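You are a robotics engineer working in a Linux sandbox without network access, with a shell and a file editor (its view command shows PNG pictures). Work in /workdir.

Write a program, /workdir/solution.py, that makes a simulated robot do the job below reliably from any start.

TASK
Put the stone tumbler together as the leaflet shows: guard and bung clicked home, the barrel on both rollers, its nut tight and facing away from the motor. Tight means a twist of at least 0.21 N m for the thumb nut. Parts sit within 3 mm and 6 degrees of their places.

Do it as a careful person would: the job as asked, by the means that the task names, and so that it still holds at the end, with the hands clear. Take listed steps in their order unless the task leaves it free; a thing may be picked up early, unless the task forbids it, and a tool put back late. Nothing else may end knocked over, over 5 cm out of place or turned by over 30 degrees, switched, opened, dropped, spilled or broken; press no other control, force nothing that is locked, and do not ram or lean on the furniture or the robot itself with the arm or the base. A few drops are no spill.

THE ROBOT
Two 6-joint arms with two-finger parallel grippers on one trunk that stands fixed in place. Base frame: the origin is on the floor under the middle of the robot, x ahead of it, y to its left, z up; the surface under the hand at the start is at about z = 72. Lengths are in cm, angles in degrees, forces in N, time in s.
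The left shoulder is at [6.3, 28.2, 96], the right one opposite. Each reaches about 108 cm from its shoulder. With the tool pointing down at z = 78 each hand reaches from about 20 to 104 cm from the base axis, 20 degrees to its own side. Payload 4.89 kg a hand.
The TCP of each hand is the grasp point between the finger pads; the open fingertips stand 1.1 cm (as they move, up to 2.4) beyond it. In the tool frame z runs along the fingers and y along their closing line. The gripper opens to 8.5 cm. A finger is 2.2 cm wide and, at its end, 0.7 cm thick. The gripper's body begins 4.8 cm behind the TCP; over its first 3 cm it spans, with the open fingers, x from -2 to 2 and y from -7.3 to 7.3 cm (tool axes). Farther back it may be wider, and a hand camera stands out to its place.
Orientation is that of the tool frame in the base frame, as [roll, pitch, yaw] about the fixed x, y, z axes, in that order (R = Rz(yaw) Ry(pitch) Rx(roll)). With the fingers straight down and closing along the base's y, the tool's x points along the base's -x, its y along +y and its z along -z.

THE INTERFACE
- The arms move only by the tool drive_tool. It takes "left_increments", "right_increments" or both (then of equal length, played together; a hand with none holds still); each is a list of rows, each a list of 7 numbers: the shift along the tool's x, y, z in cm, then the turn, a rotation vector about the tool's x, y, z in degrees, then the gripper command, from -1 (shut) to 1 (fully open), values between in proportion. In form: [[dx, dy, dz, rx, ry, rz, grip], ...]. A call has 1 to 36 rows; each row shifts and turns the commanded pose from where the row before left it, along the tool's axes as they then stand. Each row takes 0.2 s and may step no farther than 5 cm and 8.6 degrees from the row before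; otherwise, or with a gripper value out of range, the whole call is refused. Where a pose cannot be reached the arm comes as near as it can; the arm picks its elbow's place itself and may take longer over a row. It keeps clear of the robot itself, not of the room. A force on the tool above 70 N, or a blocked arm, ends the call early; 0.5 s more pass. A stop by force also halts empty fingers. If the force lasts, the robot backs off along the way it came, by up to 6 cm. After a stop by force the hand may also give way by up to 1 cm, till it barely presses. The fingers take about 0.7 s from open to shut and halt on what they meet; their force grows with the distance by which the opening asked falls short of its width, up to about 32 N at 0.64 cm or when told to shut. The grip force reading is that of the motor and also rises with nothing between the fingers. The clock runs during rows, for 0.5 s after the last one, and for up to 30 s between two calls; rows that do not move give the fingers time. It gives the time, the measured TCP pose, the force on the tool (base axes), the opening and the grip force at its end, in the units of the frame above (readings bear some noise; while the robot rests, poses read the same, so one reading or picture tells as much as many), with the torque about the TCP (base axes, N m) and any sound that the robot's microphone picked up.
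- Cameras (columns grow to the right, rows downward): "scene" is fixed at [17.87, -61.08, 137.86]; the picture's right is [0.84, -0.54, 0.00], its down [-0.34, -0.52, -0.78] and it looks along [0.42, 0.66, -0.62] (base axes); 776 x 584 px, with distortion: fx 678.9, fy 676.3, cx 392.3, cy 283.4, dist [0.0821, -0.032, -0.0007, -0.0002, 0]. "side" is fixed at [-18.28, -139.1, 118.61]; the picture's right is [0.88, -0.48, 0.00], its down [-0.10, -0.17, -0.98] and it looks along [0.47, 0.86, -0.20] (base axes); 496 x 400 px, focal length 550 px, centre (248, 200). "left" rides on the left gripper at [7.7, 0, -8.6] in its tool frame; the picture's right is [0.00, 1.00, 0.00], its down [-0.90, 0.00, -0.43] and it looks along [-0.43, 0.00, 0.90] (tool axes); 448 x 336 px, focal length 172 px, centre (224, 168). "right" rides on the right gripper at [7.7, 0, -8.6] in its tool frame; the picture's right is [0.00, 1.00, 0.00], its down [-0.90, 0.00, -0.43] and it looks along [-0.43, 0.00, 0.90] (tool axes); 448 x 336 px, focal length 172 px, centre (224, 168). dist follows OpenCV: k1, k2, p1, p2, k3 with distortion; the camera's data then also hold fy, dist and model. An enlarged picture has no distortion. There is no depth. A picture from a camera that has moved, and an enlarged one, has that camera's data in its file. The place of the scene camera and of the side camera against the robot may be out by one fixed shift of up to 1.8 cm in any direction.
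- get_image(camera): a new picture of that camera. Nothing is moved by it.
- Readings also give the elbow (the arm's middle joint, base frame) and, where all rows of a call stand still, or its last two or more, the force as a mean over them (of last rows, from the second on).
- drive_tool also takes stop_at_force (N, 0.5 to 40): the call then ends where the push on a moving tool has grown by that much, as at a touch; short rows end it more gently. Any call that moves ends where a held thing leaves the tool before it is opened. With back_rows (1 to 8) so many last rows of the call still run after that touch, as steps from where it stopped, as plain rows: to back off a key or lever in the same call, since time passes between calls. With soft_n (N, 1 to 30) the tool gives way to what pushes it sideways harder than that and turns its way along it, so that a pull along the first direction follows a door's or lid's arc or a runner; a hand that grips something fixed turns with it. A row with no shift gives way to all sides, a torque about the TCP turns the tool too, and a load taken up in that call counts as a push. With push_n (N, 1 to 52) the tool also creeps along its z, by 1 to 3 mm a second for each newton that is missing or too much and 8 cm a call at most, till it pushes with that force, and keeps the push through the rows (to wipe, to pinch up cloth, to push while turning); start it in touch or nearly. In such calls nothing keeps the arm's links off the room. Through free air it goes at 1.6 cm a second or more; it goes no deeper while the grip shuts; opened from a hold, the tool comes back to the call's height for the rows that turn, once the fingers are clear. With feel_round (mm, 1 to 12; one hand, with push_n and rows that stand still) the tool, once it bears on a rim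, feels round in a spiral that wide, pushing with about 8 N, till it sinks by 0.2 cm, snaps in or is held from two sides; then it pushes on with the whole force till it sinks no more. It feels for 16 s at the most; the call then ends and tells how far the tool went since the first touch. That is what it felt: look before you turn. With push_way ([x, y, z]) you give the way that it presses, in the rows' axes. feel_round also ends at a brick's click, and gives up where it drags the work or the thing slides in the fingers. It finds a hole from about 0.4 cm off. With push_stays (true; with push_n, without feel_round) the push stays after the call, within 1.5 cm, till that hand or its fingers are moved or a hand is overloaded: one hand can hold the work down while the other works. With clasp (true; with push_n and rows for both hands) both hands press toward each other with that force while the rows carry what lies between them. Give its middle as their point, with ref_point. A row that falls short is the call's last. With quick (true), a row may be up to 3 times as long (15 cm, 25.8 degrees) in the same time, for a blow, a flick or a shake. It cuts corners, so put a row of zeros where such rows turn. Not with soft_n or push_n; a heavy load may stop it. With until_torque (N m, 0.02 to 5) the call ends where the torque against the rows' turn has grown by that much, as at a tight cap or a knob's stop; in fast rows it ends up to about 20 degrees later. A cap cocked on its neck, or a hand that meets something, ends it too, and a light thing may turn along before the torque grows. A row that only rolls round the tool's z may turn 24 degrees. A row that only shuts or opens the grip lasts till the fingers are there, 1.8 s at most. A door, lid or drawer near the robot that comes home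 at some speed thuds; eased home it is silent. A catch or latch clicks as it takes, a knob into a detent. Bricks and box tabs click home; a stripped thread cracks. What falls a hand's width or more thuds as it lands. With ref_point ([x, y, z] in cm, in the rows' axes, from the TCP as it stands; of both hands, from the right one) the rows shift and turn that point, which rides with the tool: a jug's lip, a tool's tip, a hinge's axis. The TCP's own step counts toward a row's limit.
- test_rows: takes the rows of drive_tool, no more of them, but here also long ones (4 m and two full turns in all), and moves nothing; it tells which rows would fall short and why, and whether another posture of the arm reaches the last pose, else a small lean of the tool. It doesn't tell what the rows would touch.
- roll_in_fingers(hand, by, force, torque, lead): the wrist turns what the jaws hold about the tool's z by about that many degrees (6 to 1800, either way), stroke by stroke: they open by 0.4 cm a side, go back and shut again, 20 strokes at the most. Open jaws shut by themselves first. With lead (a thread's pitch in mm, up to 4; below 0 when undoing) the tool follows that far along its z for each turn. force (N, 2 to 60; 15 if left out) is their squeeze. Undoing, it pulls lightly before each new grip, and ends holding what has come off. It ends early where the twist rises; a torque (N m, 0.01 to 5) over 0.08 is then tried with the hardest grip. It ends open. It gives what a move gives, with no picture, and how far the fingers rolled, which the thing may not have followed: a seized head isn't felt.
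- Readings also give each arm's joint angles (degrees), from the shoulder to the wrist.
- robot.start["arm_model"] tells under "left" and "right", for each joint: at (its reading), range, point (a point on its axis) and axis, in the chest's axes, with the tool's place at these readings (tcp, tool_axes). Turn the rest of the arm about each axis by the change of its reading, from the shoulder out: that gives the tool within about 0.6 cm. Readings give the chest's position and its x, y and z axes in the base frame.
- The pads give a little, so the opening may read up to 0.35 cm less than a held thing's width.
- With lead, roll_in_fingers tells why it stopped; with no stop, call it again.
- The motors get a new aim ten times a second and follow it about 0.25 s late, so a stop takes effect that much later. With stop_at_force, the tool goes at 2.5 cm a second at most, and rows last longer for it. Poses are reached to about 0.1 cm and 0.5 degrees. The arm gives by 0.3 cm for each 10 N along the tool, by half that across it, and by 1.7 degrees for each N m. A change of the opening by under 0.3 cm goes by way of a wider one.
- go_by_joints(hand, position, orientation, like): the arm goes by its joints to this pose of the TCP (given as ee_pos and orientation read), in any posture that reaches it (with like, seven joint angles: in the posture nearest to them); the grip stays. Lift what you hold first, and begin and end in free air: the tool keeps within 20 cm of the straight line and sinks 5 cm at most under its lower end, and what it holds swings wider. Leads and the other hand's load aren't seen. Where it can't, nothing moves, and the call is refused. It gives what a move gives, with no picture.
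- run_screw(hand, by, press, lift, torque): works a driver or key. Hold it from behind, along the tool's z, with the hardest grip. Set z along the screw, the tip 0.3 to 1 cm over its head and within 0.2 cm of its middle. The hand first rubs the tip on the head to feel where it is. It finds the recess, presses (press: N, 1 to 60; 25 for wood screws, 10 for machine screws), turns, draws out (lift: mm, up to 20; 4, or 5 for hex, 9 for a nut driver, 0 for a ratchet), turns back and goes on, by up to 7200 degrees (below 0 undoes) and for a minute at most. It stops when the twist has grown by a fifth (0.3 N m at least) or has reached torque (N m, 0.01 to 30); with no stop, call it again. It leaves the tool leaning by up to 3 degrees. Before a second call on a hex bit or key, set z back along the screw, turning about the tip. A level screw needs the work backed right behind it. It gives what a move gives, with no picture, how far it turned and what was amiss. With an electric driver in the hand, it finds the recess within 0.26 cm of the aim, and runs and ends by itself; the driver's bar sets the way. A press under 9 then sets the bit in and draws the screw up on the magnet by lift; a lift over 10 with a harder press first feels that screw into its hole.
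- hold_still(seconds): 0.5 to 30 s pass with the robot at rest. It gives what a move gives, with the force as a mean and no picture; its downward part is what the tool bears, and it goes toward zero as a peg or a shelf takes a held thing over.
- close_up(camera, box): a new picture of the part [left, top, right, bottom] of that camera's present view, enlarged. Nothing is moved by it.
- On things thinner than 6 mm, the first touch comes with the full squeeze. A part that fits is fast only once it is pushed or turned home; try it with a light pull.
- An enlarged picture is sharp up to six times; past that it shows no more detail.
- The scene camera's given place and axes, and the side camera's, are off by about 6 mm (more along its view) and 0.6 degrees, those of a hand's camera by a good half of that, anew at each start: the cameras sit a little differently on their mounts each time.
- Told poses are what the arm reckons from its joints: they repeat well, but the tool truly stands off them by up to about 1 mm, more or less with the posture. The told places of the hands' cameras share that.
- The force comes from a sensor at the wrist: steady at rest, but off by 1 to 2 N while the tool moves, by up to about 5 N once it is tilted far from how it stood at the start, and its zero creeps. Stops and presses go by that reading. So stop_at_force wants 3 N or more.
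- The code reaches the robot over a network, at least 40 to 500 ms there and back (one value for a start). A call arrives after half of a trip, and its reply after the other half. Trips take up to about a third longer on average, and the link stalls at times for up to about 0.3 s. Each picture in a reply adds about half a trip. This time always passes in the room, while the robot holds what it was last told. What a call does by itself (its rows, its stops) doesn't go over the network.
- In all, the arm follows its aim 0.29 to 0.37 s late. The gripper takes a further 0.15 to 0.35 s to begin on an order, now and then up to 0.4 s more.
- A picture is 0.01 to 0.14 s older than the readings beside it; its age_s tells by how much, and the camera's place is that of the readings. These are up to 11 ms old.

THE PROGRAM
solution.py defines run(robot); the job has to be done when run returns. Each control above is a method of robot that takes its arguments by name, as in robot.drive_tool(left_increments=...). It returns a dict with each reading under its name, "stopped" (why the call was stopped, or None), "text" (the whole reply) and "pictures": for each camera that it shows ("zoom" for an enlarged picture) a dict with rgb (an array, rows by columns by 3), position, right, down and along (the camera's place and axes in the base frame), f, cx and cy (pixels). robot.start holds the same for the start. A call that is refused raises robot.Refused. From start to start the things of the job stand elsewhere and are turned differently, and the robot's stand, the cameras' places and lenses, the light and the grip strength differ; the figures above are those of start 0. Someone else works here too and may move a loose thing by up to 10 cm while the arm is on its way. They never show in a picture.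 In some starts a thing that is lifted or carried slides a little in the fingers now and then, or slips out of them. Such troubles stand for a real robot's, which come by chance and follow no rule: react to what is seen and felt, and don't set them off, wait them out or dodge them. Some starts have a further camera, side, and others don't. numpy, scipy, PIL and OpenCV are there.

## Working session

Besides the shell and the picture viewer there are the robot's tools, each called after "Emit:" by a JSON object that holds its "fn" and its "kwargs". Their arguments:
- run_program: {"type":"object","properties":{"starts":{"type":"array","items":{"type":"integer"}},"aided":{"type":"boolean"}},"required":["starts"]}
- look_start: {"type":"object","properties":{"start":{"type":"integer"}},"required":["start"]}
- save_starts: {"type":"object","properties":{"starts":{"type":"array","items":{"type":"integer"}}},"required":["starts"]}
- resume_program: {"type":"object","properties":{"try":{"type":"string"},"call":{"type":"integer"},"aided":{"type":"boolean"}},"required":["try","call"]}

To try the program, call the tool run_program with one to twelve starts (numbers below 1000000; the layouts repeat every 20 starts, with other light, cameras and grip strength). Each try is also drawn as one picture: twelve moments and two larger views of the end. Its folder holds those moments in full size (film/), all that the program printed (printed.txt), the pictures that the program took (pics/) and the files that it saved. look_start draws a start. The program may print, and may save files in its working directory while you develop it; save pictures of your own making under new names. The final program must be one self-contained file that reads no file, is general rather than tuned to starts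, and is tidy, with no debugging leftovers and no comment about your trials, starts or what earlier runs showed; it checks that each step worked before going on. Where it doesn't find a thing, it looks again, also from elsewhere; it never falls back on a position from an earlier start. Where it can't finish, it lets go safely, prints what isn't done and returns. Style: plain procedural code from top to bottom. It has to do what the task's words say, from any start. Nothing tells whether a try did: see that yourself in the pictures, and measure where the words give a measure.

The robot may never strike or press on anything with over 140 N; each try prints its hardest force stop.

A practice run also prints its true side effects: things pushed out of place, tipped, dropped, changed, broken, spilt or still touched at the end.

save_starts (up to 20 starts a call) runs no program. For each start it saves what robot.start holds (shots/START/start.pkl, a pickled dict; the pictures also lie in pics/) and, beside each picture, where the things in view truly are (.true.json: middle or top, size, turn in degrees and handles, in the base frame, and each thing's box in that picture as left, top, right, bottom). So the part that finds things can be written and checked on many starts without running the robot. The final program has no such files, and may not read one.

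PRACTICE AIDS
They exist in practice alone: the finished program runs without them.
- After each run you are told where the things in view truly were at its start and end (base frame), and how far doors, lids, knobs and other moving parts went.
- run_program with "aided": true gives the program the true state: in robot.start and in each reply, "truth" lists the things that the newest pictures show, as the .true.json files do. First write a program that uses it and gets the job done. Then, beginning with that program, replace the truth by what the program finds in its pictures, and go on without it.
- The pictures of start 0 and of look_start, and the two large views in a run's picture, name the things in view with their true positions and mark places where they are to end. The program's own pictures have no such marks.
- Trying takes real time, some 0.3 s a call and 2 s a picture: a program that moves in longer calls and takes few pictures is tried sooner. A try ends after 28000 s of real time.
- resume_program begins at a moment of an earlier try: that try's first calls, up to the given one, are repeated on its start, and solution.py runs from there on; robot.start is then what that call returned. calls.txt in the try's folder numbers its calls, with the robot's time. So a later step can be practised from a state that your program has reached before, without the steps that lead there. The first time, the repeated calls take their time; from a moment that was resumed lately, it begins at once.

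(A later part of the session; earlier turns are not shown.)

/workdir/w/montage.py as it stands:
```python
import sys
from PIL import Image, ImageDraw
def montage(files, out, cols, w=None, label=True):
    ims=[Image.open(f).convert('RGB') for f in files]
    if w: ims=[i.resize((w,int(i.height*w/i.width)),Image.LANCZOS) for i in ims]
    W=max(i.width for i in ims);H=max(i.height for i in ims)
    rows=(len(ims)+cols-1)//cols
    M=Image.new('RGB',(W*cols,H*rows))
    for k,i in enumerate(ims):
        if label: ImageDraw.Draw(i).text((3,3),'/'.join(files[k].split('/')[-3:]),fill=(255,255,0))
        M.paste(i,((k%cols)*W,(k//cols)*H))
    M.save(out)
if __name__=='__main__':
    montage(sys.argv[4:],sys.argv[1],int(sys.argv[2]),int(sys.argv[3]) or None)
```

```bash
cd /workdir; cat w/src/f_handling.py w/src/g_steps.py w/src/h_level.py
```

```text
# ---------------------------------------------------------------- picking up

SPARE = 1.8     # how much wider than a part the fingers come down


def grips(name):
    """The tool poses, in a part's axes, in which it may be held, each with the width between the fingers."""
    if name in BLOCKS:
        return [((vec(0, 0, 1.1 + fingertip(width)), turn(z=yaw) @ DOWN), width)
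                for yaw, width in ((90, 2.4), (-90, 2.4), (0, 1.6), (180, 1.6))]
    if name in ROLLERS:
        return [((vec(0.8 - fingertip(2.2), 0, 0), turn(y=90) @ turn(z=yaw)), 2.2) for yaw in (0, 180)]
    if name == "guard":
        return [((vec(0, -0.26, 5.05 + fingertip(1.6)), turn(z=yaw) @ DOWN), 1.6) for yaw in (90, -90)]
    aside, tips, width = {"barrel": (-4.05, 6.4, 0.9), "bung": (0, 1.17, 1.8), "lid": (0, 1.3, 3.56), "nut": (0, 0.45, 2.9)}[name]
    return [(compose((np.zeros(3), turn(z=yaw)), (vec(0, aside, tips + fingertip(width)), DOWN)), width)
            for yaw in range(0, 360, 15)]


def choose_grip(name, hands, goal=None):
    """The hand, grip and width that leave the most room at the part and at its goal, or None."""
    options = []
    ends = [state["poses"][name]] + ([goal] if goal else [])
    for rank, hand in enumerate(hands):
        for grip, width in grips(name):
            tools = [compose(end, grip) for end in ends]
            if all(reaches(hand, shifted(pose, lift * UP)) for pose in tools for lift in (0, 12)):
                points = hand_skin(width + SPARE)
                room = min(clearance(placed(pose, points), [name] + ["cradle"] * (name in ROLLERS)) for pose in tools)
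                strain = max(abs(wrist_roll(hand, pose)) for pose in tools) / 1000
                if room > 0.3:
                    options.append((min(room, 1.0) - strain - 0.3 * rank + 0.1 * width, hand, grip, width))
    return max(options, key=lambda option: option[0])[1:] if options else None


def pick_up(hand, name, grip, width):
    """Takes a part and lifts it, looking again on the way down. Tells whether it was still there."""
    set_opening(hand, max(width + SPARE, 6.0))
    travel(hand, shifted(compose(state["poses"][name], grip), 12 * UP))
    if not still_there(hand, name, 1.0):
        return False
    move(hand, shifted(compose(state["poses"][name], grip), 5 * UP))
    if not still_there(hand, name, 0.4):
        return False
    pose = compose(state["poses"][name], grip)
    set_opening(hand, width + SPARE)
    move(hand, shifted(pose, 5 * UP))
    if feel_to(hand, pose, 6.0, 0.5) > 0.4:
        back_off(hand, 6)
        return False
    move(hand, pose, exact=True)
    set_opening(hand, 0)
    note("gripped", name, opening(hand), width, state["readings"][hand + "_finger_force"])
    if not -0.4 < opening(hand) - width < 0.35:
        let_go(hand, width + SPARE)
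        return False
    state["held"][hand] = name, compose(inverse(tool(hand)), state["poses"][name])
    move(hand, shifted(tool(hand), 3 * UP), pace=1.0)
    return True


def measure_held(hand):
    """Measures how the part sits between the fingers, in which it may have slid or swung."""
    name, in_hand = state["held"][hand]
    form, pose, axes = FORMS[name], state["poses"][name], tool(hand)[1]
    view = look(hand, middle_of(name), form["radius"] + 0.6)
    kept, kept_share = fit(form, pose, [view], [0.3, 0.3, 0, 0, 0, 0], axes)
    pads = ahead(tool(hand), 1.7)[0]
    swings = [turn(*axes[:, 1] * angle) for angle in range(-24, 25, 3)]
    slid, _ = search(form, [(pads + swing @ (pose[0] - pads), swing @ pose[1]) for swing in swings],
                     grid(0.1, 1.2 * axes[:, 0], 0.1 * axes[:, 1], 1.2 * axes[:, 2]), view, 0.1)
    slid, slid_share = fit(form, slid, [view], [0.3, 0.3, 0.3, 0.5, 5, 0.5], axes)
    note("held", name, local(tool(hand), kept[0]) - in_hand[0], kept_share, "slid", local(tool(hand), slid[0]) - in_hand[0],
         axes.T @ pose[1] @ turn_between(pose[1], slid[1]), slid_share, show=(form, slid, view))
    if max(kept_share, slid_share) < 0.5:
        raise Trouble(f"the {name} is not to be made out between the fingers")
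    moved = np.linalg.norm(slid[0] - kept[0]) > 0.2 and slid_share > kept_share + 0.04
    state["poses"][name] = slid if moved else kept
    state["held"][hand] = name, compose(inverse(tool(hand)), state["poses"][name])


def tool_for(hand, pose):
    """The tool pose that puts the held part at a pose."""
    return compose(pose, inverse(state["held"][hand][1]))


def free_place(name, hand):
    """The nearest place on the table that both hands reach and that has room all round a part."""
    places = GROUND[::5, ::5].reshape(-1, 3)
    room = np.min([distance_to(solids, local(where, places + UP)) for solids, where in screens(name)]
                  + [places[:, 0] - state["table_edge"] + 4], axis=0)
    wish = np.minimum(room - FORMS[name]["radius"], 8) - 0.02 * np.linalg.norm(places - tool(hand)[0], axis=1)
    for place in places[np.argsort(-wish)]:
        if all(reaches(either, (place + lift * UP, DOWN)) for either in HANDS for lift in (3, 20)):
            return vec(*place[:2], state["table"][hand])
    raise Trouble("there is no free place on the table")


def set_down(hand):
    """Stands the held part on a free place."""
    name, in_hand = state["held"][hand]
    points = placed((np.zeros(3), DOWN), placed(in_hand, FORMS[name]["skin"]))
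    pose = free_place(name, hand) - vec(*points.mean(0)[:2], points[:, 2].min()), DOWN
    travel(hand, shifted(pose, 2 * UP))
    feel_to(hand, shifted(pose, -0.5 * UP), 3.5, 0.12)
    let_go(hand, opening(hand) + SPARE)


def fetch(name, hands, goal=None):
    """Finds a part and picks it up, by way of a free place if no grip suits its goal. Tells with which hand."""
    for attempt in range(6):
        if attempt or name not in state["poses"]:
            look_for(name)
        direct = choose_grip(name, hands, goal)
        choice = direct or choose_grip(name, HANDS)
        if choice is None:
            raise Trouble(f"there is no room to grip the {name}")
        if pick_up(choice[0], name, *choice[1:]):
            if direct:
                return choice[0]
            set_down(choice[0])
    raise Trouble(f"the {name} could not be picked up")


# ---------------------------------------------------------------- the parts that go in from above

LYING = turn(z=90) @ turn(y=90)
PLACES = {**{name: (vec(x, y, SOCKET_FLOOR_Z), EYE) for name, (x, y) in zip(BLOCKS, SOCKETS)},
          "geared roller": (vec(-3.2, ROLLER_Y, ROLLER_Z), LYING), "plain roller": (vec(3.2, ROLLER_Y, ROLLER_Z), LYING),
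          "guard": (vec(-2.42, 6.42, DECK_Z), EYE), "barrel": (vec(0, BARREL_Y, BARREL_Z), turn(x=90))}


def place_of(name, hand="left"):
    return compose(frame_for(hand), PLACES[name])


def line_up(name, height, radius):
    """Fetches a part and holds it over its place. Gives the hand and the tool pose that has the part home."""
    hand = fetch(name, HANDS, place_of(name))
    travel(hand, shifted(tool_for(hand, place_of(name, hand)), height * UP), exact=True)
    measure_held(hand)
    sight_frame(look(hand, place_of(name, hand)[0] + 0.7 * UP, radius))
    return hand, tool_for(hand, place_of(name, hand))


def short_of(hand, home):
    return -local(home, tool(hand)[0])[2]


def click_home(hand, clicks):
    """Presses harder and harder till a new click is heard; without one, tries by a light pull whether the part is fast."""
    for push in (7, 11, 16, 24):
        if state["clicks"] == clicks:
            drive(hand, still(6), push_n=push)
    return state["clicks"] > clicks or holds_fast(hand)


def holds_fast(hand):
    """Tells whether the held part resists a light pull."""
    drive(hand, still(5), push_n=1)
    return feel_to(hand, ahead(tool(hand), -0.6), 3.5, 0.05) > 0.2


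def check_seat(hand, name):
    """Lets go of a part and looks whether it sits in its place."""
    let_go(hand, opening(hand) + 1.5, 3)
    set_opening(hand, 6.5)
    back_off(hand, 6)
    form, place = FORMS[name], place_of(name, hand)
    state["poses"][name] = place
    view = look(hand, middle_of(name), form["radius"] + 1.5)
    sight_frame(view)
    place = place_of(name, hand)
    pose, share = fit(form, place, [view], [0.3, 0.3, 0.1, 1, 1, 1], others=screens(name), reach=0.4)
    note("seat", name, pose[0] - place[0], turn_between(place[1], pose[1]), share, show=(form, pose, view))
    if share < 0.55 or np.linalg.norm(pose[0] - place[0]) > 0.26:
        raise Trouble(f"the {name} does not sit in its place")


def fit_block(name):
    hand, home = line_up(name, 4.5, 2.8)
    move(hand, shifted(home, 1.1 * UP), exact=True)
    feel_to(hand, ahead(home, 0.4), 4.0, 0.08)
    note("lowered", local(home, tool(hand)[0]))
    if short_of(hand, home) > 0.35:
        drive(hand, still(5), push_n=10, feel_round=4)
        note("felt", local(home, tool(hand)[0]))
    if short_of(hand, home) > 0.35:
        raise Trouble(f"{name} does not go into its socket")
    drive(hand, still(6), push_n=10)
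    check_seat(hand, name)


def fit_roller(name):
    hand, home = line_up(name, 4.5, 10)
    move(hand, shifted(home, 2.5 * UP), exact=True)
    feel_to(hand, ahead(home, 0.4), 4.0, 0.1)
    note("lowered", local(home, tool(hand)[0]))
    if short_of(hand, home) > 0.4:
        drive(hand, still(5), push_n=6, feel_round=4)
        note("felt", local(home, tool(hand)[0]))
    if short_of(hand, home) > 0.4:
        raise Trouble(f"the {name} does not go into its bearings")
    check_seat(hand, name)


def fit_guard(name):
    hand, home = line_up(name, 7.5, 7)
    clicks = state["clicks"]
    move(hand, shifted(home, 7 * UP), exact=True)
    feel_to(hand, ahead(home, 0.4), 4.0, 0.12)
    note("lowered", local(home, tool(hand)[0]))
    if short_of(hand, home) > 0.5:
        drive(hand, still(5), push_n=8, feel_round=4)
        feel_to(hand, ahead(tool(hand), short_of(hand, home) + 0.4), 4.0, 0.12)
        note("felt", local(home, tool(hand)[0]))
    if short_of(hand, home) > 0.5 or not click_home(hand, clicks):
        raise Trouble("the guard does not click home")
    check_seat(hand, name)


# ---------------------------------------------------------------- the parts that go on from the side

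LEVEL = np.array([[0.0, 1, 0], [0, 0, 1], [1, 0, 0]])       # fingers toward the motor, camera up
ALONG_BARREL = {"bung": 9.2, "lid": 9.5, "nut": 12.0}       # how far their undersides end from the barrel's bottom
THREAD_PITCH = 1.25                                         # mm
TIGHT = 0.26                                                # N m, with a margin over what the task asks


def turning_place():
    """Where the right hand turns between down and level: high up and well to the right of the frame."""
    frame = state["poses"]["frame"][0]
    return vec(frame[0] - 3, min(frame[1] - 24, -20), TABLE_Z + 23)


def level_tool(point):
    """The level tool pose that has the held part's underside at a point."""
    rotation = state["poses"]["frame"][1] @ LEVEL
    return point - rotation @ state["held"]["right"][1][0], rotation


def go_level(pose):
    """Turns the right hand level and lowers it to a pose, where the left arm need not mind it."""
    travel("right", (turning_place(), DOWN))
    move("right", (turning_place(), pose[1]), pace=3.0)
    move("right", (vec(*pose[0][:2], turning_place()[2]), pose[1]), pose, pace=2.5, exact=True)
    state["parked"].add("right")


def leave_level():
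    position, rotation = tool("right")
    move("right", (vec(*position[:2], turning_place()[2]), rotation), (turning_place(), rotation))
    move("right", (turning_place(), DOWN))
    state["parked"].discard("right")


def sight_level(name, expected):
    """Measures a part on the rollers with the right camera. Tells how far along the barrel it is from where expected."""
    form, others = FORMS[name], screens(name)
    view = look("right", placed(expected, form["middle"]), form["radius"] + 0.5)
    pose, _ = search(form, [expected], grid(0.1, *0.3 * expected[1].T[:2], expected[1][:, 2]), view, 0.1, others)
    pose, share = fit(form, pose, [view], [0.3, 0.3, 0.3, 0, 0, 0], others=others)
    note("sight", name, local(expected, pose[0]), share, show=(form, pose, view))
    if share < 0.55:
        raise Trouble(f"the {name} is not where it should be")
    state["poses"][name] = pose
    return local(expected, pose[0])[2]


def barrel_from_above():
    """How far the barrel lies from its place, toward the motor, as the left camera sees it."""
    place = place_of("barrel")
    middle = placed(place, BARREL["middle"])
    set_opening("left", 8.5)
    travel("left", viewpoint("left", middle, 28, DOWN, 25))
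    view, others = look("left", middle, 10.5), screens("barrel")
    sight_frame(view)
    place = place_of("barrel")
    pose, _ = search(BARREL, [state["poses"]["barrel"]], grid(0.1, 0.3 * EYE[0], EYE[1]), view, 0.1, others)
    pose, share = fit(BARREL, pose, [view], [0.3, 0.3, 0.2, 1, 0, 1], others=others)
    note("barrel from above", pose[0] - place[0], share, show=(BARREL, pose, view))
    if share < 0.5:
        raise Trouble("the barrel is not to be made out from above")
    return -local(place, placed(pose, BARREL["middle"]))[2] + BARREL["middle"][2]


def fit_barrel(name):
    fetch(name, ["right"])
    place = place_of(name, "right")
    go_level(shifted(level_tool(place[0]), 2.0 * UP))
    measure_held("right")
    move("right", shifted(level_tool(place[0]), 0.8 * UP), exact=True)
    home = ahead(level_tool(place[0]), -barrel_from_above() - 0.03)
    move("right", shifted(home, 0.8 * UP), exact=True)
    feel_to("right", shifted(home, -0.5 * UP), 3.5, 0.08)
    note("lowered", tool("right")[0] - home[0])
    let_go("right", 2.6, 9)
    sight_level(name, place)
    if abs(barrel_from_above()) > 0.22:
        raise Trouble("the barrel does not lie in its place")
    park("left")
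    leave_level()


def hold_barrel():
    """Presses the barrel on the rollers with the left hand's spread fingers."""
    pose = compose(frame_for("left"), (vec(0, BARREL_Y - 3.5, BARREL_Z + 3.35 + fingertip(6.0)), turn(z=-90) @ DOWN))
    set_opening("left", 6.0)
    travel("left", shifted(pose, 0.8 * UP), exact=True)
    state["pressing"] = True
    drive("left", still(10), push_n=20, push_stays=True)
    note("holding", tool("left")[0] - pose[0], force("left"))


def release_barrel():
    drive("left", rows_through([tool("left"), ahead(tool("left"), -0.8)], 0.2) + still(1))
    state["pressing"] = False
    let_go("left", 8.5, 5)
    park("left")


def on_barrel(name):
    """Where a part ends; all but the bung go by the bung's stud."""
    if name == "bung":
        return ahead(state["poses"]["barrel"], ALONG_BARREL[name])
    return ahead(state["poses"]["bung"], ALONG_BARREL[name] - ALONG_BARREL["bung"])


def line_up_level(name, gap):
    """Fetches a part, has the barrel held and brings the part before it. Gives the tool pose that has it home."""
    fetch(name, ["right"])
    go_level(ahead(level_tool(on_barrel(name)[0]), -9))
    hold_barrel()
    measure_held("right")
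    if name == "bung":
        sight_level("barrel", state["poses"]["barrel"])
    home = level_tool(on_barrel(name)[0])
    move("right", ahead(home, -gap), exact=True)
    return home


def finish_level(name):
    """Lets go of a part on the barrel, looks whether it is all the way on, and takes both hands away."""
    let_go("right", opening("right") + 2.2, 5)
    out = sight_level(name, on_barrel(name))
    release_barrel()
    leave_level()
    if out > 0.35:
        raise Trouble(f"the {name} is not all the way on")


def fit_bung(name):
    home = line_up_level(name, 1.4)
    clicks = state["clicks"]
    feel_to("right", ahead(home, 0.4), 4.0, 0.08)
    note("entered", local(home, tool("right")[0]))
    if short_of("right", home) > 0.6:
        drive("right", still(5), push_n=8, feel_round=4)
        note("felt", local(home, tool("right")[0]))
    if short_of("right", home) > 0.6 or not click_home("right", clicks):
        raise Trouble("the bung does not click home")
    finish_level(name)


def fit_lid(name):
    home = line_up_level(name, 2.6)
    feel_to("right", ahead(home, 0.5), 4.0, 0.08)
    note("entered", local(home, tool("right")[0]))
    for _ in range(2):
        if short_of("right", home) > 0.35:
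            drive("right", still(5), push_n=8, feel_round=4)
            note("felt", local(home, tool("right")[0]))
    if short_of("right", home) > 0.35:
        raise Trouble("the lid does not go over the stud")
    finish_level(name)


def start_nut(home):
    """Sets the nut on the stud and turns it till the thread has taken it."""
    for _ in range(3):
        move("right", (ahead(home, -1.5)[0], home[1] @ turn(z=-60)), exact=True)
        feel_to("right", ahead(tool("right"), 1.5), 3.5, 0.06)
        note("entered", local(home, tool("right")[0]))
        drive("right", [vec(0, 0, 0, 0, 0, 5)] * 24, push_n=4)
        note("turned", local(home, tool("right")[0]), turn_between(home[1], tool("right")[1]))
        if holds_fast("right"):
            note("fast", local(home, tool("right")[0]))
            return
        measure_held("right")
        home = level_tool(on_barrel("nut")[0])
    raise Trouble("the nut does not take on the thread")


def regrip_nut(home, roll):
    """Opens the fingers and centres them on the nut again."""
    set_opening("right", 4.4)
    move("right", (ahead(home, -short_of("right", home))[0], home[1] @ turn(z=roll)), exact=True)


def fit_nut(name):
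    home = line_up_level(name, 1.5)
    start_nut(home)
    del state["held"]["right"]
    for _ in range(6):
        regrip_nut(home, 0)
        take_readings(state["robot"].roll_in_fingers(hand="right", by=720, force=20, torque=0.3, lead=THREAD_PITCH))
        note("rolled", local(home, tool("right")[0]), turn_between(home[1], tool("right")[1]))
        if state["readings"]["stopped"]:
            break
    hardest = 0.0
    for _ in range(3):
        regrip_nut(home, -25)
        slack = twist("right")
        set_opening("right", 0)
        twists = []
        for _ in range(14):
            drive("right", [vec(0, 0, 0, 0, 0, 3)] + still(2))
            twists.append(slack - twist("right"))
        note("twists", np.array(twists))
        hardest = max(hardest, sorted(twists)[-2])
        if hardest >= TIGHT:
            break
    regrip_nut(home, 0)
    finish_level(name)
    if hardest < TIGHT:
        raise Trouble("the nut does not get tight")
```

```bash
cd /workdir; cat w/src/z_run.py w/dev.py w/ov.sh w/off.py; cut -c1-200 runs/018_start25/log.txt | grep -v "match\|frame \[" | head -150
```

```text
# ---------------------------------------------------------------- the job

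def begin(robot):
    start = robot.start
    chest = vec(*start["chest position"])
    state.update(robot=robot, readings=start, grip={hand: 1.0 for hand in HANDS}, shoulder_z=chest[2],
                 base={hand: (chest + start["arm_model"][hand]["point"][0])[:2] for hand in HANDS},
                 mount_error={hand: (np.zeros(3), EYE) for hand in HANDS},
                 poses={}, held={}, parked=set(), table_tint={}, table={}, clicks=0, pressing=False)
    state["wide_view"] = {hand: as_view(hand, start["pictures"][hand]) for hand in HANDS}
    state["mount"] = {hand: compose(inverse(tool(hand)), state["wide_view"][hand]["told"]) for hand in HANDS}


def clear_hands():
    """Takes both hands out of the work, and stands what they hold on the table."""
    for hand in HANDS[::-1]:
        if hand == "left" and state["pressing"]:
            release_barrel()
        elif hand not in state["held"]:
            set_opening(hand, opening(hand) + 1.0)
            back_off(hand, 5)
        else:
            back_off(hand, 4)
    if tool("right")[1][2, 2] > -0.95 and tool("right")[1][1, 2] > 0.2:
        leave_level()
    for hand in list(state["held"]):
        set_down(hand)


def attempt(name, step):
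    for left in (3, 2, 1, 0):
        try:
            return step(name)
        except Trouble as trouble:
            note("TROUBLE", trouble)
            if not left:
                raise
            clear_hands()
            look_for(name)


def steps():
    todo = ([(name, fit_block) for name in BLOCKS] + [(name, fit_roller) for name in ROLLERS]
            + [("guard", fit_guard), ("barrel", fit_barrel), ("bung", fit_bung), ("lid", fit_lid), ("nut", fit_nut)])
    return [("survey", survey, ())] + [(name, attempt, (name, step)) for name, step in todo]


# ---- development only
import pickle, os, json, traceback, time
np.set_printoptions(precision=2, suppress=True, linewidth=200)
CFG = json.load(open('/workdir/w/cfg.json'))
T0 = time.time(); SHOWN = []; TRUE = {}
import builtins
LOG = open('log.txt', 'w')
def print(*a, **k): builtins.print(*a, file=LOG, flush=True)
def note(*items, show=None):
    out = [f"{i:.2f}" if isinstance(i, float) else str(i).replace('\n', ' | ') for i in items]
    if show:
        form, pose, view = show
        im = cv2.resize(view['rgb'], None, fx=1.5, fy=1.5, interpolation=cv2.INTER_CUBIC)
        pts, px, n = visible_edges(form, pose, view)
        if len(px):
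            off, cl = edge_offsets(view, px, n, 4)
            for q, o, c in zip(px, off, cl):
                cv2.circle(im, tuple(np.round(((q + .5) * 1.5 - .5) * 8).astype(int)), 10, (0, 255, 0) if c > .3 and abs(o) < 1.5 else (255, 0, 255), -1, cv2.LINE_AA, 3)
        os.makedirs('ov', exist_ok=True)
        tag = f"{state['robot'].count:03d}_{len(SHOWN)}"; SHOWN.append(tag)
        cv2.imwrite(f'ov/{tag}.jpg', im[..., ::-1])
        pickle.dump(dict(view={k: v for k, v in view.items() if k != 'tones'}, pose=pose, items=out,
                         state={k: v for k, v in state.items() if k in ('poses', 'held', 'mount_error', 'table_tint', 'frame', 'mount', 'table_edge')}), open(f'ov/{tag}.pkl', 'wb'))
    print(f"[{state['robot'].count}]", *out, flush=True)
NAMES = {'tumbler barrel': 'barrel', 'geared roller': 'geared roller', 'plain roller': 'plain roller', 'rubber bung': 'bung', 'barrel lid': 'lid', 'thumb nut': 'nut', 'gear guard': 'guard', 'tumbler frame': 'frame', 'bearing block': 'block', 'roller cradle': 'cradle'}
def watch(r):
    """aided runs: report what the truth says when it differs from the program's belief"""
    if 'right_ee_pos' not in r or 'poses' not in state: return
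    T = [t for t in r.get('truth', []) if t['name'] in NAMES]
    tools = {h: (vec(*r[h + '_ee_pos']), Rotation.from_euler('xyz', r[h + '_orientation'], degrees=True).as_matrix()) for h in HANDS}
    for name in state['poses']:
        c = [t for t in T if name.startswith(NAMES[t['name']])]
        if not c or (name.startswith('block') and len(c) < 4 and not any(n == name for n, _ in state['held'].values())): continue
        hand = [h for h, (n, _) in state['held'].items() if n == name]
        pose = compose(tools[hand[0]], state['held'][hand[0]][1]) if hand else state['poses'][name]
        mid = placed(pose, FORMS[name]['middle'])
        t = min(c, key=lambda t: np.linalg.norm(t['centre'] - mid)); d = t['centre'] - mid
        if hand: d = d @ tools[hand[0]][1]
        tilt = angle_between(pose[1][:, 2], UP)
        last = TRUE.get(name, (np.zeros(3), 0))
        if np.linalg.norm(d - last[0]) > (0.3 if hand else 0.9) or abs(t['tilt'] - tilt - last[1]) > 3.5:
            print(f"[{state['robot'].count}]      TRUTH {name} {'in hand' if hand else ''} off {d} at {t['centre']} yaw {t['yaw']} tilt {t['tilt']} (believed {tilt:.0f})")
            TRUE[name] = d, t['tilt'] - tilt
class Proxy:
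    def __init__(self, robot, count): self.robot, self.count, self.start, self.Refused = robot, count, robot.start, robot.Refused
    def __getattr__(self, name):
        def call(**k):
            r = getattr(self.robot, name)(**k); self.count += 1
            if name not in ('close_up', 'get_image') and any(not l.startswith(('clock', 'left', 'right', 'chest')) and 'changed by as much as was asked' not in l for l in r['text'].split('\n') if l):
                print(f"[{self.count}]   {name}:", str(r.get('stopped'))[:90], [l[:200] for l in r['text'].split('\n') if not l.startswith(('clock', 'left', 'right', 'chest', 'stopped in'))])
            watch(r)
            return r
        return call
def save(name):
    pickle.dump((state['robot'].count, {k: v for k, v in state.items() if k != 'robot'}), open(f'ck_{name.replace(" ", "")}.pkl', 'wb'))
    print(f"== {name} done at call {state['robot'].count}, clock {state['readings']['clock']} real {time.time() - T0:.0f}", flush=True)
def run(robot):
    todo = steps()
    if CFG.get('resume'):
        count, saved = pickle.load(open(f"/workdir/runs/{CFG['resume']}/ck_{CFG['after'].replace(' ', '')}.pkl", 'rb'))
        state.update(saved); state['robot'] = Proxy(robot, count)
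        todo = todo[[s[0] for s in todo].index(CFG['after']) + 1:]
    else:
        begin(Proxy(robot, 0))
    try:
        for name, step, args in todo:
            step(*args); save(name)
            if name == CFG.get('until'): break
    except Exception:
        traceback.print_exc(file=LOG); LOG.flush(); builtins.print('FAILED', traceback.format_exc().splitlines()[-1])
#!/bin/bash
# ov.sh run cols width prefix...
r=$1; c=$2; w=$3; shift 3; f=""; for p in "$@"; do f="$f $(ls /workdir/runs/$r/ov/$p*.jpg)"; done
python /workdir/w/montage.py /workdir/w/m1.png $c $w $f
import glob, pickle, sys
for _f in sorted(glob.glob('/workdir/w/src/*.py')): exec(compile(open(_f).read(),_f,'exec'))
from PIL import Image
np.set_printoptions(precision=3,suppress=True,linewidth=200)
def note(*a,**k): print(*a)
def revive(v):
    v['tones']=cv2.GaussianBlur(np.sqrt(v['rgb'].astype(np.float32)/255),(0,0),0.9); return v
def overlay(items,view,others=()):
    im=cv2.resize(view['rgb'],None,fx=1.5,fy=1.5,interpolation=cv2.INTER_CUBIC)
    for form,pose in items:
        pts,px,n=visible_edges(form,pose,view,others)
        if not len(px): continue
        off,cl=edge_offsets(view,px,n,4)
        for q,o,c in zip(px,off,cl):
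            cv2.circle(im,tuple(np.round(((q+.5)*1.5-.5)*8).astype(int)),10,(0,255,0) if c>.3 and abs(o)<1.2 else (255,0,255),-1,cv2.LINE_AA,3)
    return im
def sheet(ims,out,cols=4,w=480):
    ims=[cv2.resize(i,(w,w*3//4),interpolation=cv2.INTER_AREA) for i in ims]
    while len(ims)%cols: ims.append(ims[0]*0)
    Image.fromarray(np.vstack([np.hstack(ims[i:i+cols]) for i in range(0,len(ims),cols)])).save(out)
[22] leaflet [76.03  2.49 72.  ] 0.00 0.77
[25] calibration view [ 1.03 -0.48 -0.01] 1.00
[27] calibration view [ 1.03 -0.41 -0.01] 0.98
[29] calibration view [ 0.76 -0.03  0.02] 0.99
[31] calibration view [ 1.03 -0.23  0.16] 1.00
[33] calibration view [ 0.62 -0.68 -0.  ] 1.00
[35] calibration view [ 0.73 -0.61 -0.15] 0.99
[35] calibrated right [61.52  1.34 72.06] -0.04 0.99 [-0.04 -0.25 -0.2 ]
[38] calibration view [-0.68  0.31  0.28] 0.73
[40] calibration view [-0.77  0.08  0.68] 0.98
[42] calibration view [-0.16 -0.6   0.31] 0.71
[44] calibration view [-0.95 -0.45  0.26] 1.00
[46] calibration view [0.02 0.54 0.63] 0.74
[49] calibration view [-0.07  0.38  0.34] 0.57
[49] calibrated left [61.41  1.26 72.14] -0.24 0.97 [-0.    0.21  0.84]
== survey done at call 80, clock 174.4 real 86
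[96] gripped block 1 2.39 2.40 40.90
[102] held block 1 [-0.05 -0.07  0.  ] 0.93 slid [-0.08 -0.07  0.04] [-0.05 -0.16  0.07] 0.91
[108] lowered [ 0.   -0.05  0.08]
[117] seat block 1 [ 0.    0.06 -0.  ] [ 0.18 -0.11 -0.09] 0.91
== block 1 done at call 117, clock 234.3 real 119
[133] gripped block 2 2.39 2.40 40.90
[139] held block 2 [ 0.   -0.09  0.  ] 0.88 slid [-0.05 -0.1   0.07] [-0.02 -0.15 -0.  ] 0.89
[145] lowered [-0.03 -0.01 -0.72]
[146]   drive_tool: stopped in row 5 (left hand): it sank and bears again, or is held from two sides; the comm ['the left tool went since the first touch: [-0.09, 0.08, 0.02]']
[146] felt [ 0.07 -0.06 -0.03]
[155] seat block 2 [-0.02  0.03  0.  ] [ 0.19 -0.    0.17] 0.91
== block 2 done at call 155, clock 296.6 real 155
[171] gripped block 3 2.39 2.40 40.90
[177] held block 3 [ 0.01 -0.15  0.  ] 0.81 slid [-0.15 -0.16  0.21] [-0.04 -0.3   0.06] 0.82
[183] lowered [ 0.01 -0.01 -0.7 ]
[184]   drive_tool: stopped in row 5 (left hand): it sank and bears again, or is held from two sides; the comm ['the left tool went since the first touch: [-0.15, 0.06, 0.02]']
[184] felt [ 0.08 -0.14 -0.05]
[193] seat block 3 [-0.03  0.04  0.  ] [ 0.26 -0.03  0.2 ] 0.92
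== block 3 done at call 193, clock 364.6 real 198
[209] gripped block 4 1.60 1.60 40.90
[215] held block 4 [-0.12 -0.09  0.  ] 0.94 slid [-0.23 -0.08  0.13] [-0.02 -0.25  0.08] 0.94
[221] lowered [ 0.   -0.02 -0.01]
[230] seat block 4 [-0.02 -0.   -0.  ] [0.17 0.01 0.19] 0.78
== block 4 done at call 230, clock 422.7 real 232
[247] gripped geared roller 2.16 2.20 41.10
[253] held geared roller [-0.17 -0.08  0.  ] 0.87 slid [ 0.11 -0.09  0.19] [ 0.   -3.38 -0.01] 0.81
[259] lowered [-0.03  0.01 -0.06]
[266] seat geared roller [-0.03 -0.01  0.  ] [-0.22  0.26  0.  ] 0.82
== geared roller done at call 266, clock 483.2 real 265
[282] gripped plain roller 2.16 2.20 40.60
[288] held plain roller [-0.05 -0.01  0.  ] 0.89 slid [-0.02 -0.02  0.22] [-0.   -2.54  0.07] 0.86
[294] lowered [-0.05 -0.03 -0.1 ]
[301] seat plain roller [-0.07 -0.04  0.01] [ 0.01  0.09 -0.  ] 0.85
== plain roller done at call 301, clock 538.6 real 296
[316] gripped guard 1.60 1.60 41.00
[322] held guard [-0.14  0.11  0.  ] 0.77 slid [-0.13  0.12  0.04] [-0.02  0.95  0.05] 0.90
[328] lowered [-0.01  0.02 -6.53]
[329]   drive_tool: stopped in row 5 (left hand): it sank and bears again, or is held from two sides; the comm ['the left tool went since the first touch: [-0.12, -0.15, -6.01]']
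[330] felt [ 0.19  0.09 -0.49]
[334]      TRUTH guard in hand off [-0.07  0.01  0.05] at [59.0, 7.7, 78.6] yaw -90.0 tilt 5 (believed 1)
[336] TROUBLE the guard does not click home
[343]      TRUTH guard  off [-0.01 -0.12 -0.09] at [42.5, 19.9, 75.3] yaw -180.0 tilt 0 (believed 0)
[365] gripped guard 1.60 1.60 40.80
[369] held guard [-0.11  0.12  0.  ] 0.77 slid [-0.12  0.13 -0.01] [-0.03  0.87  0.12] 0.91
[375] lowered [-0.04 -0.06 -6.49]
[376]   drive_tool: stopped in row 5 (left hand): it sank and bears again, or is held from two sides; the comm ['the left tool went since the first touch: [-0.11, -0.21, -5.97]']
[377] felt [ 0.24  0.02 -0.51]
[377] TROUBLE the guard does not click home
[406] gripped guard 1.60 1.60 40.80
[412] held guard [-0.17  0.07  0.  ] 0.73 slid [-0.18  0.07  0.04] [-0.01 -0.84  0.03] 0.90
[418] lowered [-0.12 -0.02 -6.5 ]
[419]   drive_tool: stopped in row 5 (left hand): it sank and bears again, or is held from two sides; the comm ['the left tool went since the first touch: [0.03, -0.27, -6.48]', 'heard: snap']
[420] felt [ 0.19 -0.08  0.  ]
[427] seat guard [ 0.06 -0.15  0.01] [-0.12 -0.    0.22] 0.82
== guard done at call 427, clock 769.6 real 461
[444] gripped barrel 1.04 0.90 40.70
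[452] held barrel [-0.05 -0.11  0.  ] 0.74 slid [-0.08 -0.08  0.2 ] [ 0.03  0.12 -0.  ] 0.98
[460] barrel from above [-0.17 -0.2   0.73] 0.98
[465] lowered [0.06 0.   0.04]
[469] sight barrel [ 0.1  -0.11 -0.14] 0.98
[473] barrel from above [ 0.02 -0.06 -0.14] 0.97
== barrel done at call 476, clock 863.5 real 524
[492] gripped bung 1.76 1.80 40.90
[506] holding [ 0.08 -0.07 -0.51] [-0.6  1.9 19.7]
[507] held bung [0.15 0.01 0.  ] 0.40 slid [-0.05  0.01  0.28] [ 0.04 -0.02 -0.  ] 0.93
[508] sight barrel [ 0.03 -0.06  0.02] 0.94
[513] entered [ 0.03 -0.02 -0.17]
[515]   drive_tool: None ['heard: snap']
[519] sight bung [-0.01  0.01  0.05] 0.86
== bung done at call 527, clock 961.9 real 593
[543] gripped lid 3.56 3.56 40.60
[557] holding [ 0.06 -0.01 -0.52] [-0.5  3.6 20.4]
[558] held lid [-0.01 -0.08  0.  ] 0.51 slid [-0.08 -0.09  0.22] [-0.03 -0.31 -0.  ] 0.86
[559]      TRUTH lid in hand off [-0.09  0.02 -0.15] at [61.5, -11.5, 82.1] yaw 1.0 tilt 76 (believed 89)
[563] entered [ 0.17  0.17 -2.61]
[564]   drive_tool: stopped in row 5 (right hand): it sank and bears again, or is held from two sides; the com ['the right tool went since the first touch: [-0.14, 1.56, 0.17]']
[564] felt [ 0.34 -0.01 -1.08]
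[565]   drive_tool: stopped in row 5 (right hand): it sank and bears again, or is held from two sides; the com ['the right tool went since the first touch: [-0.21, 0.1, 0.06]']
[565] felt [ 0.42 -0.19 -0.95]
[565] TROUBLE the lid does not go over the stud
[574]      TRUTH lid in hand off [-0.09  0.12 -0.07] at [58.4, -22.5, 92.5] yaw 104.0 tilt 11 (believed 1)
[577]      TRUTH lid  off [-0.34 -0.04 -0.64] at [49.8, -28.1, 73.2] yaw 105.0 tilt 0 (believed 1)
[597] gripped lid 3.47 3.56 40.60
[598]      TRUTH lid in hand off [0.03 0.04 0.03] at [49.8, -27.9, 76.2] yaw 105.0 tilt 0 (believed 0)
[611] holding [ 0.09 -0.06 -0.55] [ 0.2  3.6 19.7]
[612] held lid [ 0.05 -0.06  0.  ] 0.53 slid [-0.03 -0.05  0.24] [-0.02 -0.27 -0.  ] 0.90
[613]      TRUTH lid in hand off [-0.09  0.08 -0.23] at [61.5, -11.7, 82.1] yaw 3.0 tilt 79 (believed 90)
[615]      TRUTH block 4  off [ 0.03  0.18 -0.04] at [58.1, -10.3, 77.0] yaw -89.0 tilt 5 (believed 0)
[616]      TRUTH lid in hand off [-0.1   0.04 -0.12] at [61.4, -11.2, 82.1] yaw 4.0 tilt 75 (believed 90)
[617] entered [ 0.21 -0.05 -2.53]
[618]   drive_tool: stopped in row 5 (right hand): it sank and bears again, or is held from two sides; the com ['the right tool went since the first touch: [-0.07, 1.47, 0.14]']
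[618] felt [ 0.36 -0.12 -1.06]
[619]   drive_tool: None ['the right tool went since the first touch: [-0.15, 0.24, 0.07]']
[619]      TRUTH block 4  off [ 0.03  0.08 -0.04] at [58.1, -10.4, 77.0] yaw -90.0 tilt 1 (believed 0)
[619] felt [ 0.43 -0.28 -0.82]
[619] TROUBLE the lid does not go over the stud
[629]      TRUTH lid in hand off [-0.02  0.04 -0.08] at [58.4, -22.5, 92.5] yaw 104.0 tilt 14 (believed 0)
[632]      TRUTH lid  off [ 0.2   0.   -0.91] at [50.2, -28.0, 73.2] yaw 106.0 tilt 0 (believed 0)
[653]      TRUTH lid  off [0.07 0.01 0.01] at [50.2, -27.9, 73.3] yaw 106.0 tilt 0 (believed 0)
[654] gripped lid 3.47 3.56 40.50
[668] holding [ 0.09  0.02 -0.51] [-0.5  2.1 19.4]
[669] held lid [ 0.02 -0.06  0.  ] 0.57 slid [-0.05 -0.06  0.2 ] [-0.04 -0.29 -0.  ] 0.90
[671] entered [ 0.03 -0.05  0.16]
[675] sight lid [-0.04 -0.05 -0.09] 0.95
== lid done at call 683, clock 1302.0 real 968
[699] gripped nut 2.95 2.90 40.50
[713] holding [ 0.08 -0.02 -0.52] [ 0.3  3.9 19.8]
[714] held nut [0.12 0.03 0.  ] 0.76 slid [-0.21  0.02  0.38] [ 0.02 -1.63  0.  ] 0.88
[715]      TRUTH nut in hand off [ 0.14  0.02 -0.32] at [61.4, -12.3, 82.2] yaw -177.0 tilt 90 (believed 88)
[723] entered [-0.09 -0.08 -0.56]
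[724] turned [-0.1   0.06 -0.53] [-0.78 -0.18 60.2 ]
[726] fast [-0.12  0.06 -0.57]
[733]   roll_in_fingers: None ['fingers rolled: 720.0', 'strokes: 6']
[733] rolled [-0.17 -0.11 -0.55] [-1.06  0.49 -0.5 ]
[740]   roll_in_fingers: None ['fingers rolled: 720.0', 'strokes: 6']
[740] rolled [-0.21 -0.1  -0.41] [-1.26 -0.16  0.68]
[745]   roll_in_fingers: the twist at the wrist rose to the torque asked for ['fingers rolled: 569.0', 'strokes: 6', 'stopped: the twist at the wrist rose to the torque asked for']
[745] rolled [-0.14 -0.06 -0.31] [ 0.63  0.33 -9.99]
[765] twists [0.22 0.14 0.11 0.03 0.24 0.44 0.54 0.39 0.32 0.33 0.27 0.2  0.17 0.01]
[775] sight nut [-0.04 -0.09 -0.21] 0.93
== nut done at call 783, clock 1620.8 real 1522
```

```bash
cd /workdir; cut -c1-200 runs/018_start25/log.txt | sed -n '28,85p' | grep -v match; echo; cut -c1-200 runs/018_start27/log.txt | sed -n '1,72p' | grep -v match; w/ov.sh 018_start25 3 520 139 140 177 178 322 323
```

```text
== survey done at call 80, clock 174.4 real 86
[96] gripped block 1 2.39 2.40 40.90
[102] held block 1 [-0.05 -0.07  0.  ] 0.93 slid [-0.08 -0.07  0.04] [-0.05 -0.16  0.07] 0.91
[103] frame [-0.01 -0.   -0.  ] 1.00
[108] lowered [ 0.   -0.05  0.08]
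[117] frame [-0.05  0.02 -0.  ] 0.93
[117] seat block 1 [ 0.    0.06 -0.  ] [ 0.18 -0.11 -0.09] 0.91
== block 1 done at call 117, clock 234.3 real 119
[133] gripped block 2 2.39 2.40 40.90
[139] held block 2 [ 0.   -0.09  0.  ] 0.88 slid [-0.05 -0.1   0.07] [-0.02 -0.15 -0.  ] 0.89
[140] frame [ 0.02 -0.04 -0.  ] 1.00
[145] lowered [-0.03 -0.01 -0.72]
[146]   drive_tool: stopped in row 5 (left hand): it sank and bears again, or is held from two sides; the comm ['the left tool went since the first touch: [-0.09, 0.08, 0.02]']
[146] felt [ 0.07 -0.06 -0.03]
[155] frame [ 0. -0. -0.] 0.94
[155] seat block 2 [-0.02  0.03  0.  ] [ 0.19 -0.    0.17] 0.91
== block 2 done at call 155, clock 296.6 real 155
[171] gripped block 3 2.39 2.40 40.90
[177] held block 3 [ 0.01 -0.15  0.  ] 0.81 slid [-0.15 -0.16  0.21] [-0.04 -0.3   0.06] 0.82
[178] frame [ 0.05  0.05 -0.  ] 1.00
[183] lowered [ 0.01 -0.01 -0.7 ]
[184]   drive_tool: stopped in row 5 (left hand): it sank and bears again, or is held from two sides; the comm ['the left tool went since the first touch: [-0.15, 0.06, 0.02]']
[184] felt [ 0.08 -0.14 -0.05]
[193] frame [-0.11 -0.02 -0.  ] 0.91
[193] seat block 3 [-0.03  0.04  0.  ] [ 0.26 -0.03  0.2 ] 0.92
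== block 3 done at call 193, clock 364.6 real 198
[209] gripped block 4 1.60 1.60 40.90
[215] held block 4 [-0.12 -0.09  0.  ] 0.94 slid [-0.23 -0.08  0.13] [-0.02 -0.25  0.08] 0.94
[216] frame [-0. -0.  0.] 1.00
[221] lowered [ 0.   -0.02 -0.01]
[230] frame [-0.02 -0.01  0.  ] 1.00
[230] seat block 4 [-0.02 -0.   -0.  ] [0.17 0.01 0.19] 0.78
== block 4 done at call 230, clock 422.7 real 232
[247] gripped geared roller 2.16 2.20 41.10
[253] held geared roller [-0.17 -0.08  0.  ] 0.87 slid [ 0.11 -0.09  0.19] [ 0.   -3.38 -0.01] 0.81
[254] frame [ 0.05 -0.03 -0.  ] 0.94
[259] lowered [-0.03  0.01 -0.06]
[266] frame [-0.04  0.04  0.  ] 0.81
[266] seat geared roller [-0.03 -0.01  0.  ] [-0.22  0.26  0.  ] 0.82
== geared roller done at call 266, clock 483.2 real 265
[282] gripped plain roller 2.16 2.20 40.60
[288] held plain roller [-0.05 -0.01  0.  ] 0.89 slid [-0.02 -0.02  0.22] [-0.   -2.54  0.07] 0.86
[289] frame [ 0.07  0.03 -0.  ] 0.93
[294] lowered [-0.05 -0.03 -0.1 ]
[301] frame [-0.02 -0.01  0.  ] 0.79

[22] frame [61.8   1.39 72.  ] -0.26 0.74 0.92
[22] leaflet [71.8  -0.21 72.  ] 1.00 0.87
[25] calibration view [-0.32  0.34 -0.26] 0.99
[27] calibration view [-0.23  0.32 -0.24] 0.98
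[29] calibration view [-0.68 -0.15 -0.19] 0.96
[31] calibration view [-0.41  0.3  -0.29] 1.00
[33] calibration view [ 0.2  -0.14 -0.25] 0.96
[35] calibration view [ 0.09  0.24 -0.17] 0.97
[35] calibrated right [61.57  1.26 72.05] -0.27 0.98 [-0.41 -0.02 -0.28]
[38] calibration view [ 0.21  0.17 -0.05] 0.96
[40] calibration view [ 0.26  0.17 -0.11] 0.99
[42] calibration view [-0.01  0.44 -0.02] 0.93
[44] calibration view [0.19 0.28 0.12] 1.00
[46] calibration view [-0.04 -0.1  -0.03] 0.96
[49] calibration view [ 0.13 -0.09 -0.08] 0.93
[49] calibrated left [61.37  1.43 71.94] 0.76 0.93 [-0.04 -0.15 -0.03]
== survey done at call 80, clock 189.4 real 91
[96] gripped block 1 2.39 2.40 24.50
[98]      TRUTH block 1 in hand off [-0.1   0.02  0.93] at [64.6, 4.6, 80.3] yaw 91.0 tilt 0 (believed 0)
[102] held block 1 [0.   0.03 0.  ] 0.30 slid [0.32 0.04 1.03] [ 0.   10.22 -0.05] 0.69
[103] frame [ 0.17 -0.08  0.  ] 0.98
[104]      TRUTH block 1 in hand off [-0.26 -0.07 -0.14] at [64.6, 4.4, 78.2] yaw 91.0 tilt 10 (believed 0)
[108] lowered [-0.1   0.   -0.61]
[109]   drive_tool: stopped in row 5 (left hand): it sank and bears again, or is held from two sides; the comm ['the left tool went since the first touch: [-0.01, 0.27, -0.57]']
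[109] felt [ 0.28 -0.   -0.09]
[111]      TRUTH block 1  off [-0.01 -0.45  0.15] at [64.7, 4.5, 77.0] yaw 90.0 tilt 0 (believed 0)
[118] frame [-0.05  0.03  0.  ] 0.98
[118] seat block 1 [ 0.01 -0.01 -0.01] [-0.09  0.04  0.05] 0.98
== block 1 done at call 118, clock 257.2 real 130
[134] gripped block 2 2.39 2.40 25.00
[140] held block 2 [ 0.03 -0.01  0.  ] 0.84 slid [-0.05 -0.    0.13] [ 0.04  0.03 -0.11] 0.79
[141] frame [ 0.06  0.07 -0.  ] 1.00
[146] lowered [-0.    0.    0.02]
[155] frame [-0.01  0.02 -0.  ] 1.00
[155] seat block 2 [0.01 0.04 0.  ] [0.23 0.08 0.21] 0.89
== block 2 done at call 155, clock 319.7 real 166
[171] gripped block 3 2.39 2.40 24.50
[177] held block 3 [0.1  0.04 0.  ] 0.81 slid [0.06 0.03 0.19] [ 0.04  2.63 -0.07] 0.85
[178] frame [-0.13 -0.07  0.  ] 1.00
[179]      TRUTH block 3 in hand off [-0.31 -0.11  0.04] at [64.7, -10.6, 77.9] yaw 91.0 tilt 0 (believed 0)
[183] lowered [ 0.01 -0.06 -0.85]
[184]   drive_tool: stopped in row 5 (left hand): it sank and bears again, or is held from two sides; the comm ['the left tool went since the first touch: [-0.02, 0.02, -0.71]']
[184] felt [ 0.05 -0.04 -0.11]
[193] frame [-0.06  0.02  0.  ] 0.93
[193] seat block 3 [-0.01 -0.03 -0.  ] [0.05 0.09 0.21] 0.93
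== block 3 done at call 193, clock 380.7 real 200
[206] gripped block 4 2.39 2.40 24.40
[212] held block 4 [0.02 0.08 0.  ] 0.83 slid [-0.    0.08  0.03] [ 0.07 -0.16 -0.1 ] 0.83
[213] frame [ 0.03  0.06 -0.  ] 0.99
[218] lowered [-0.04  0.02 -0.62]
[219]   drive_tool: stopped in row 5 (left hand): it sank and bears again, or is held from two sides; the comm ['the left tool went since the first touch: [0.11, -0.07, 0.01]']
[219] felt [-0.12  0.14  0.04]
[228] frame [-0.02 -0.   -0.  ] 0.92
```

View /workdir/w/m1.png

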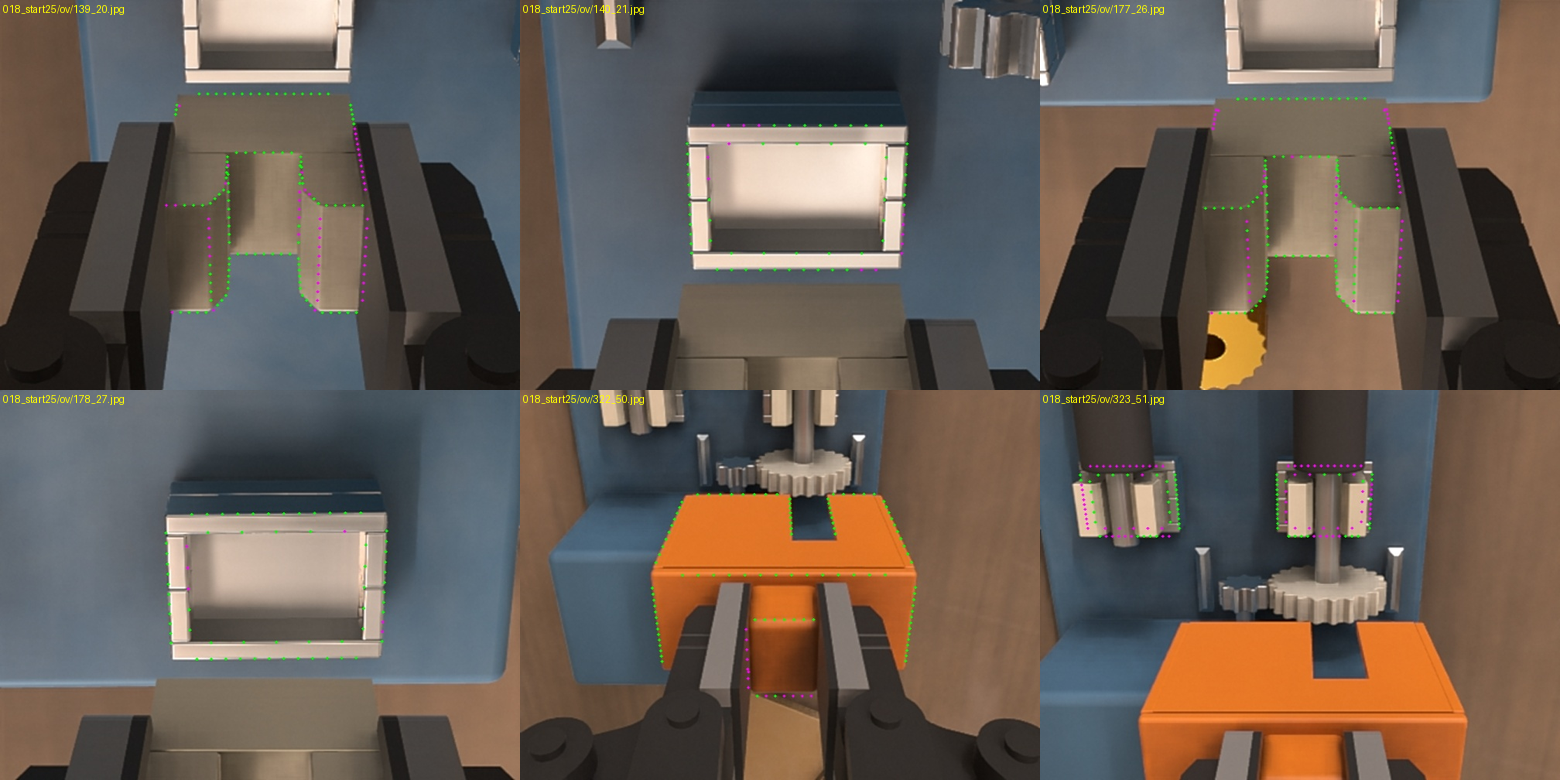

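```bash
cd /workdir; nproc; free -g | head -2; w/ov.sh 018_start27 3 520 102 177 250 285 463 598
```

```text
2
               total        used        free      shared  buff/cache   available
Mem:               3           0           3           0           0           3
```

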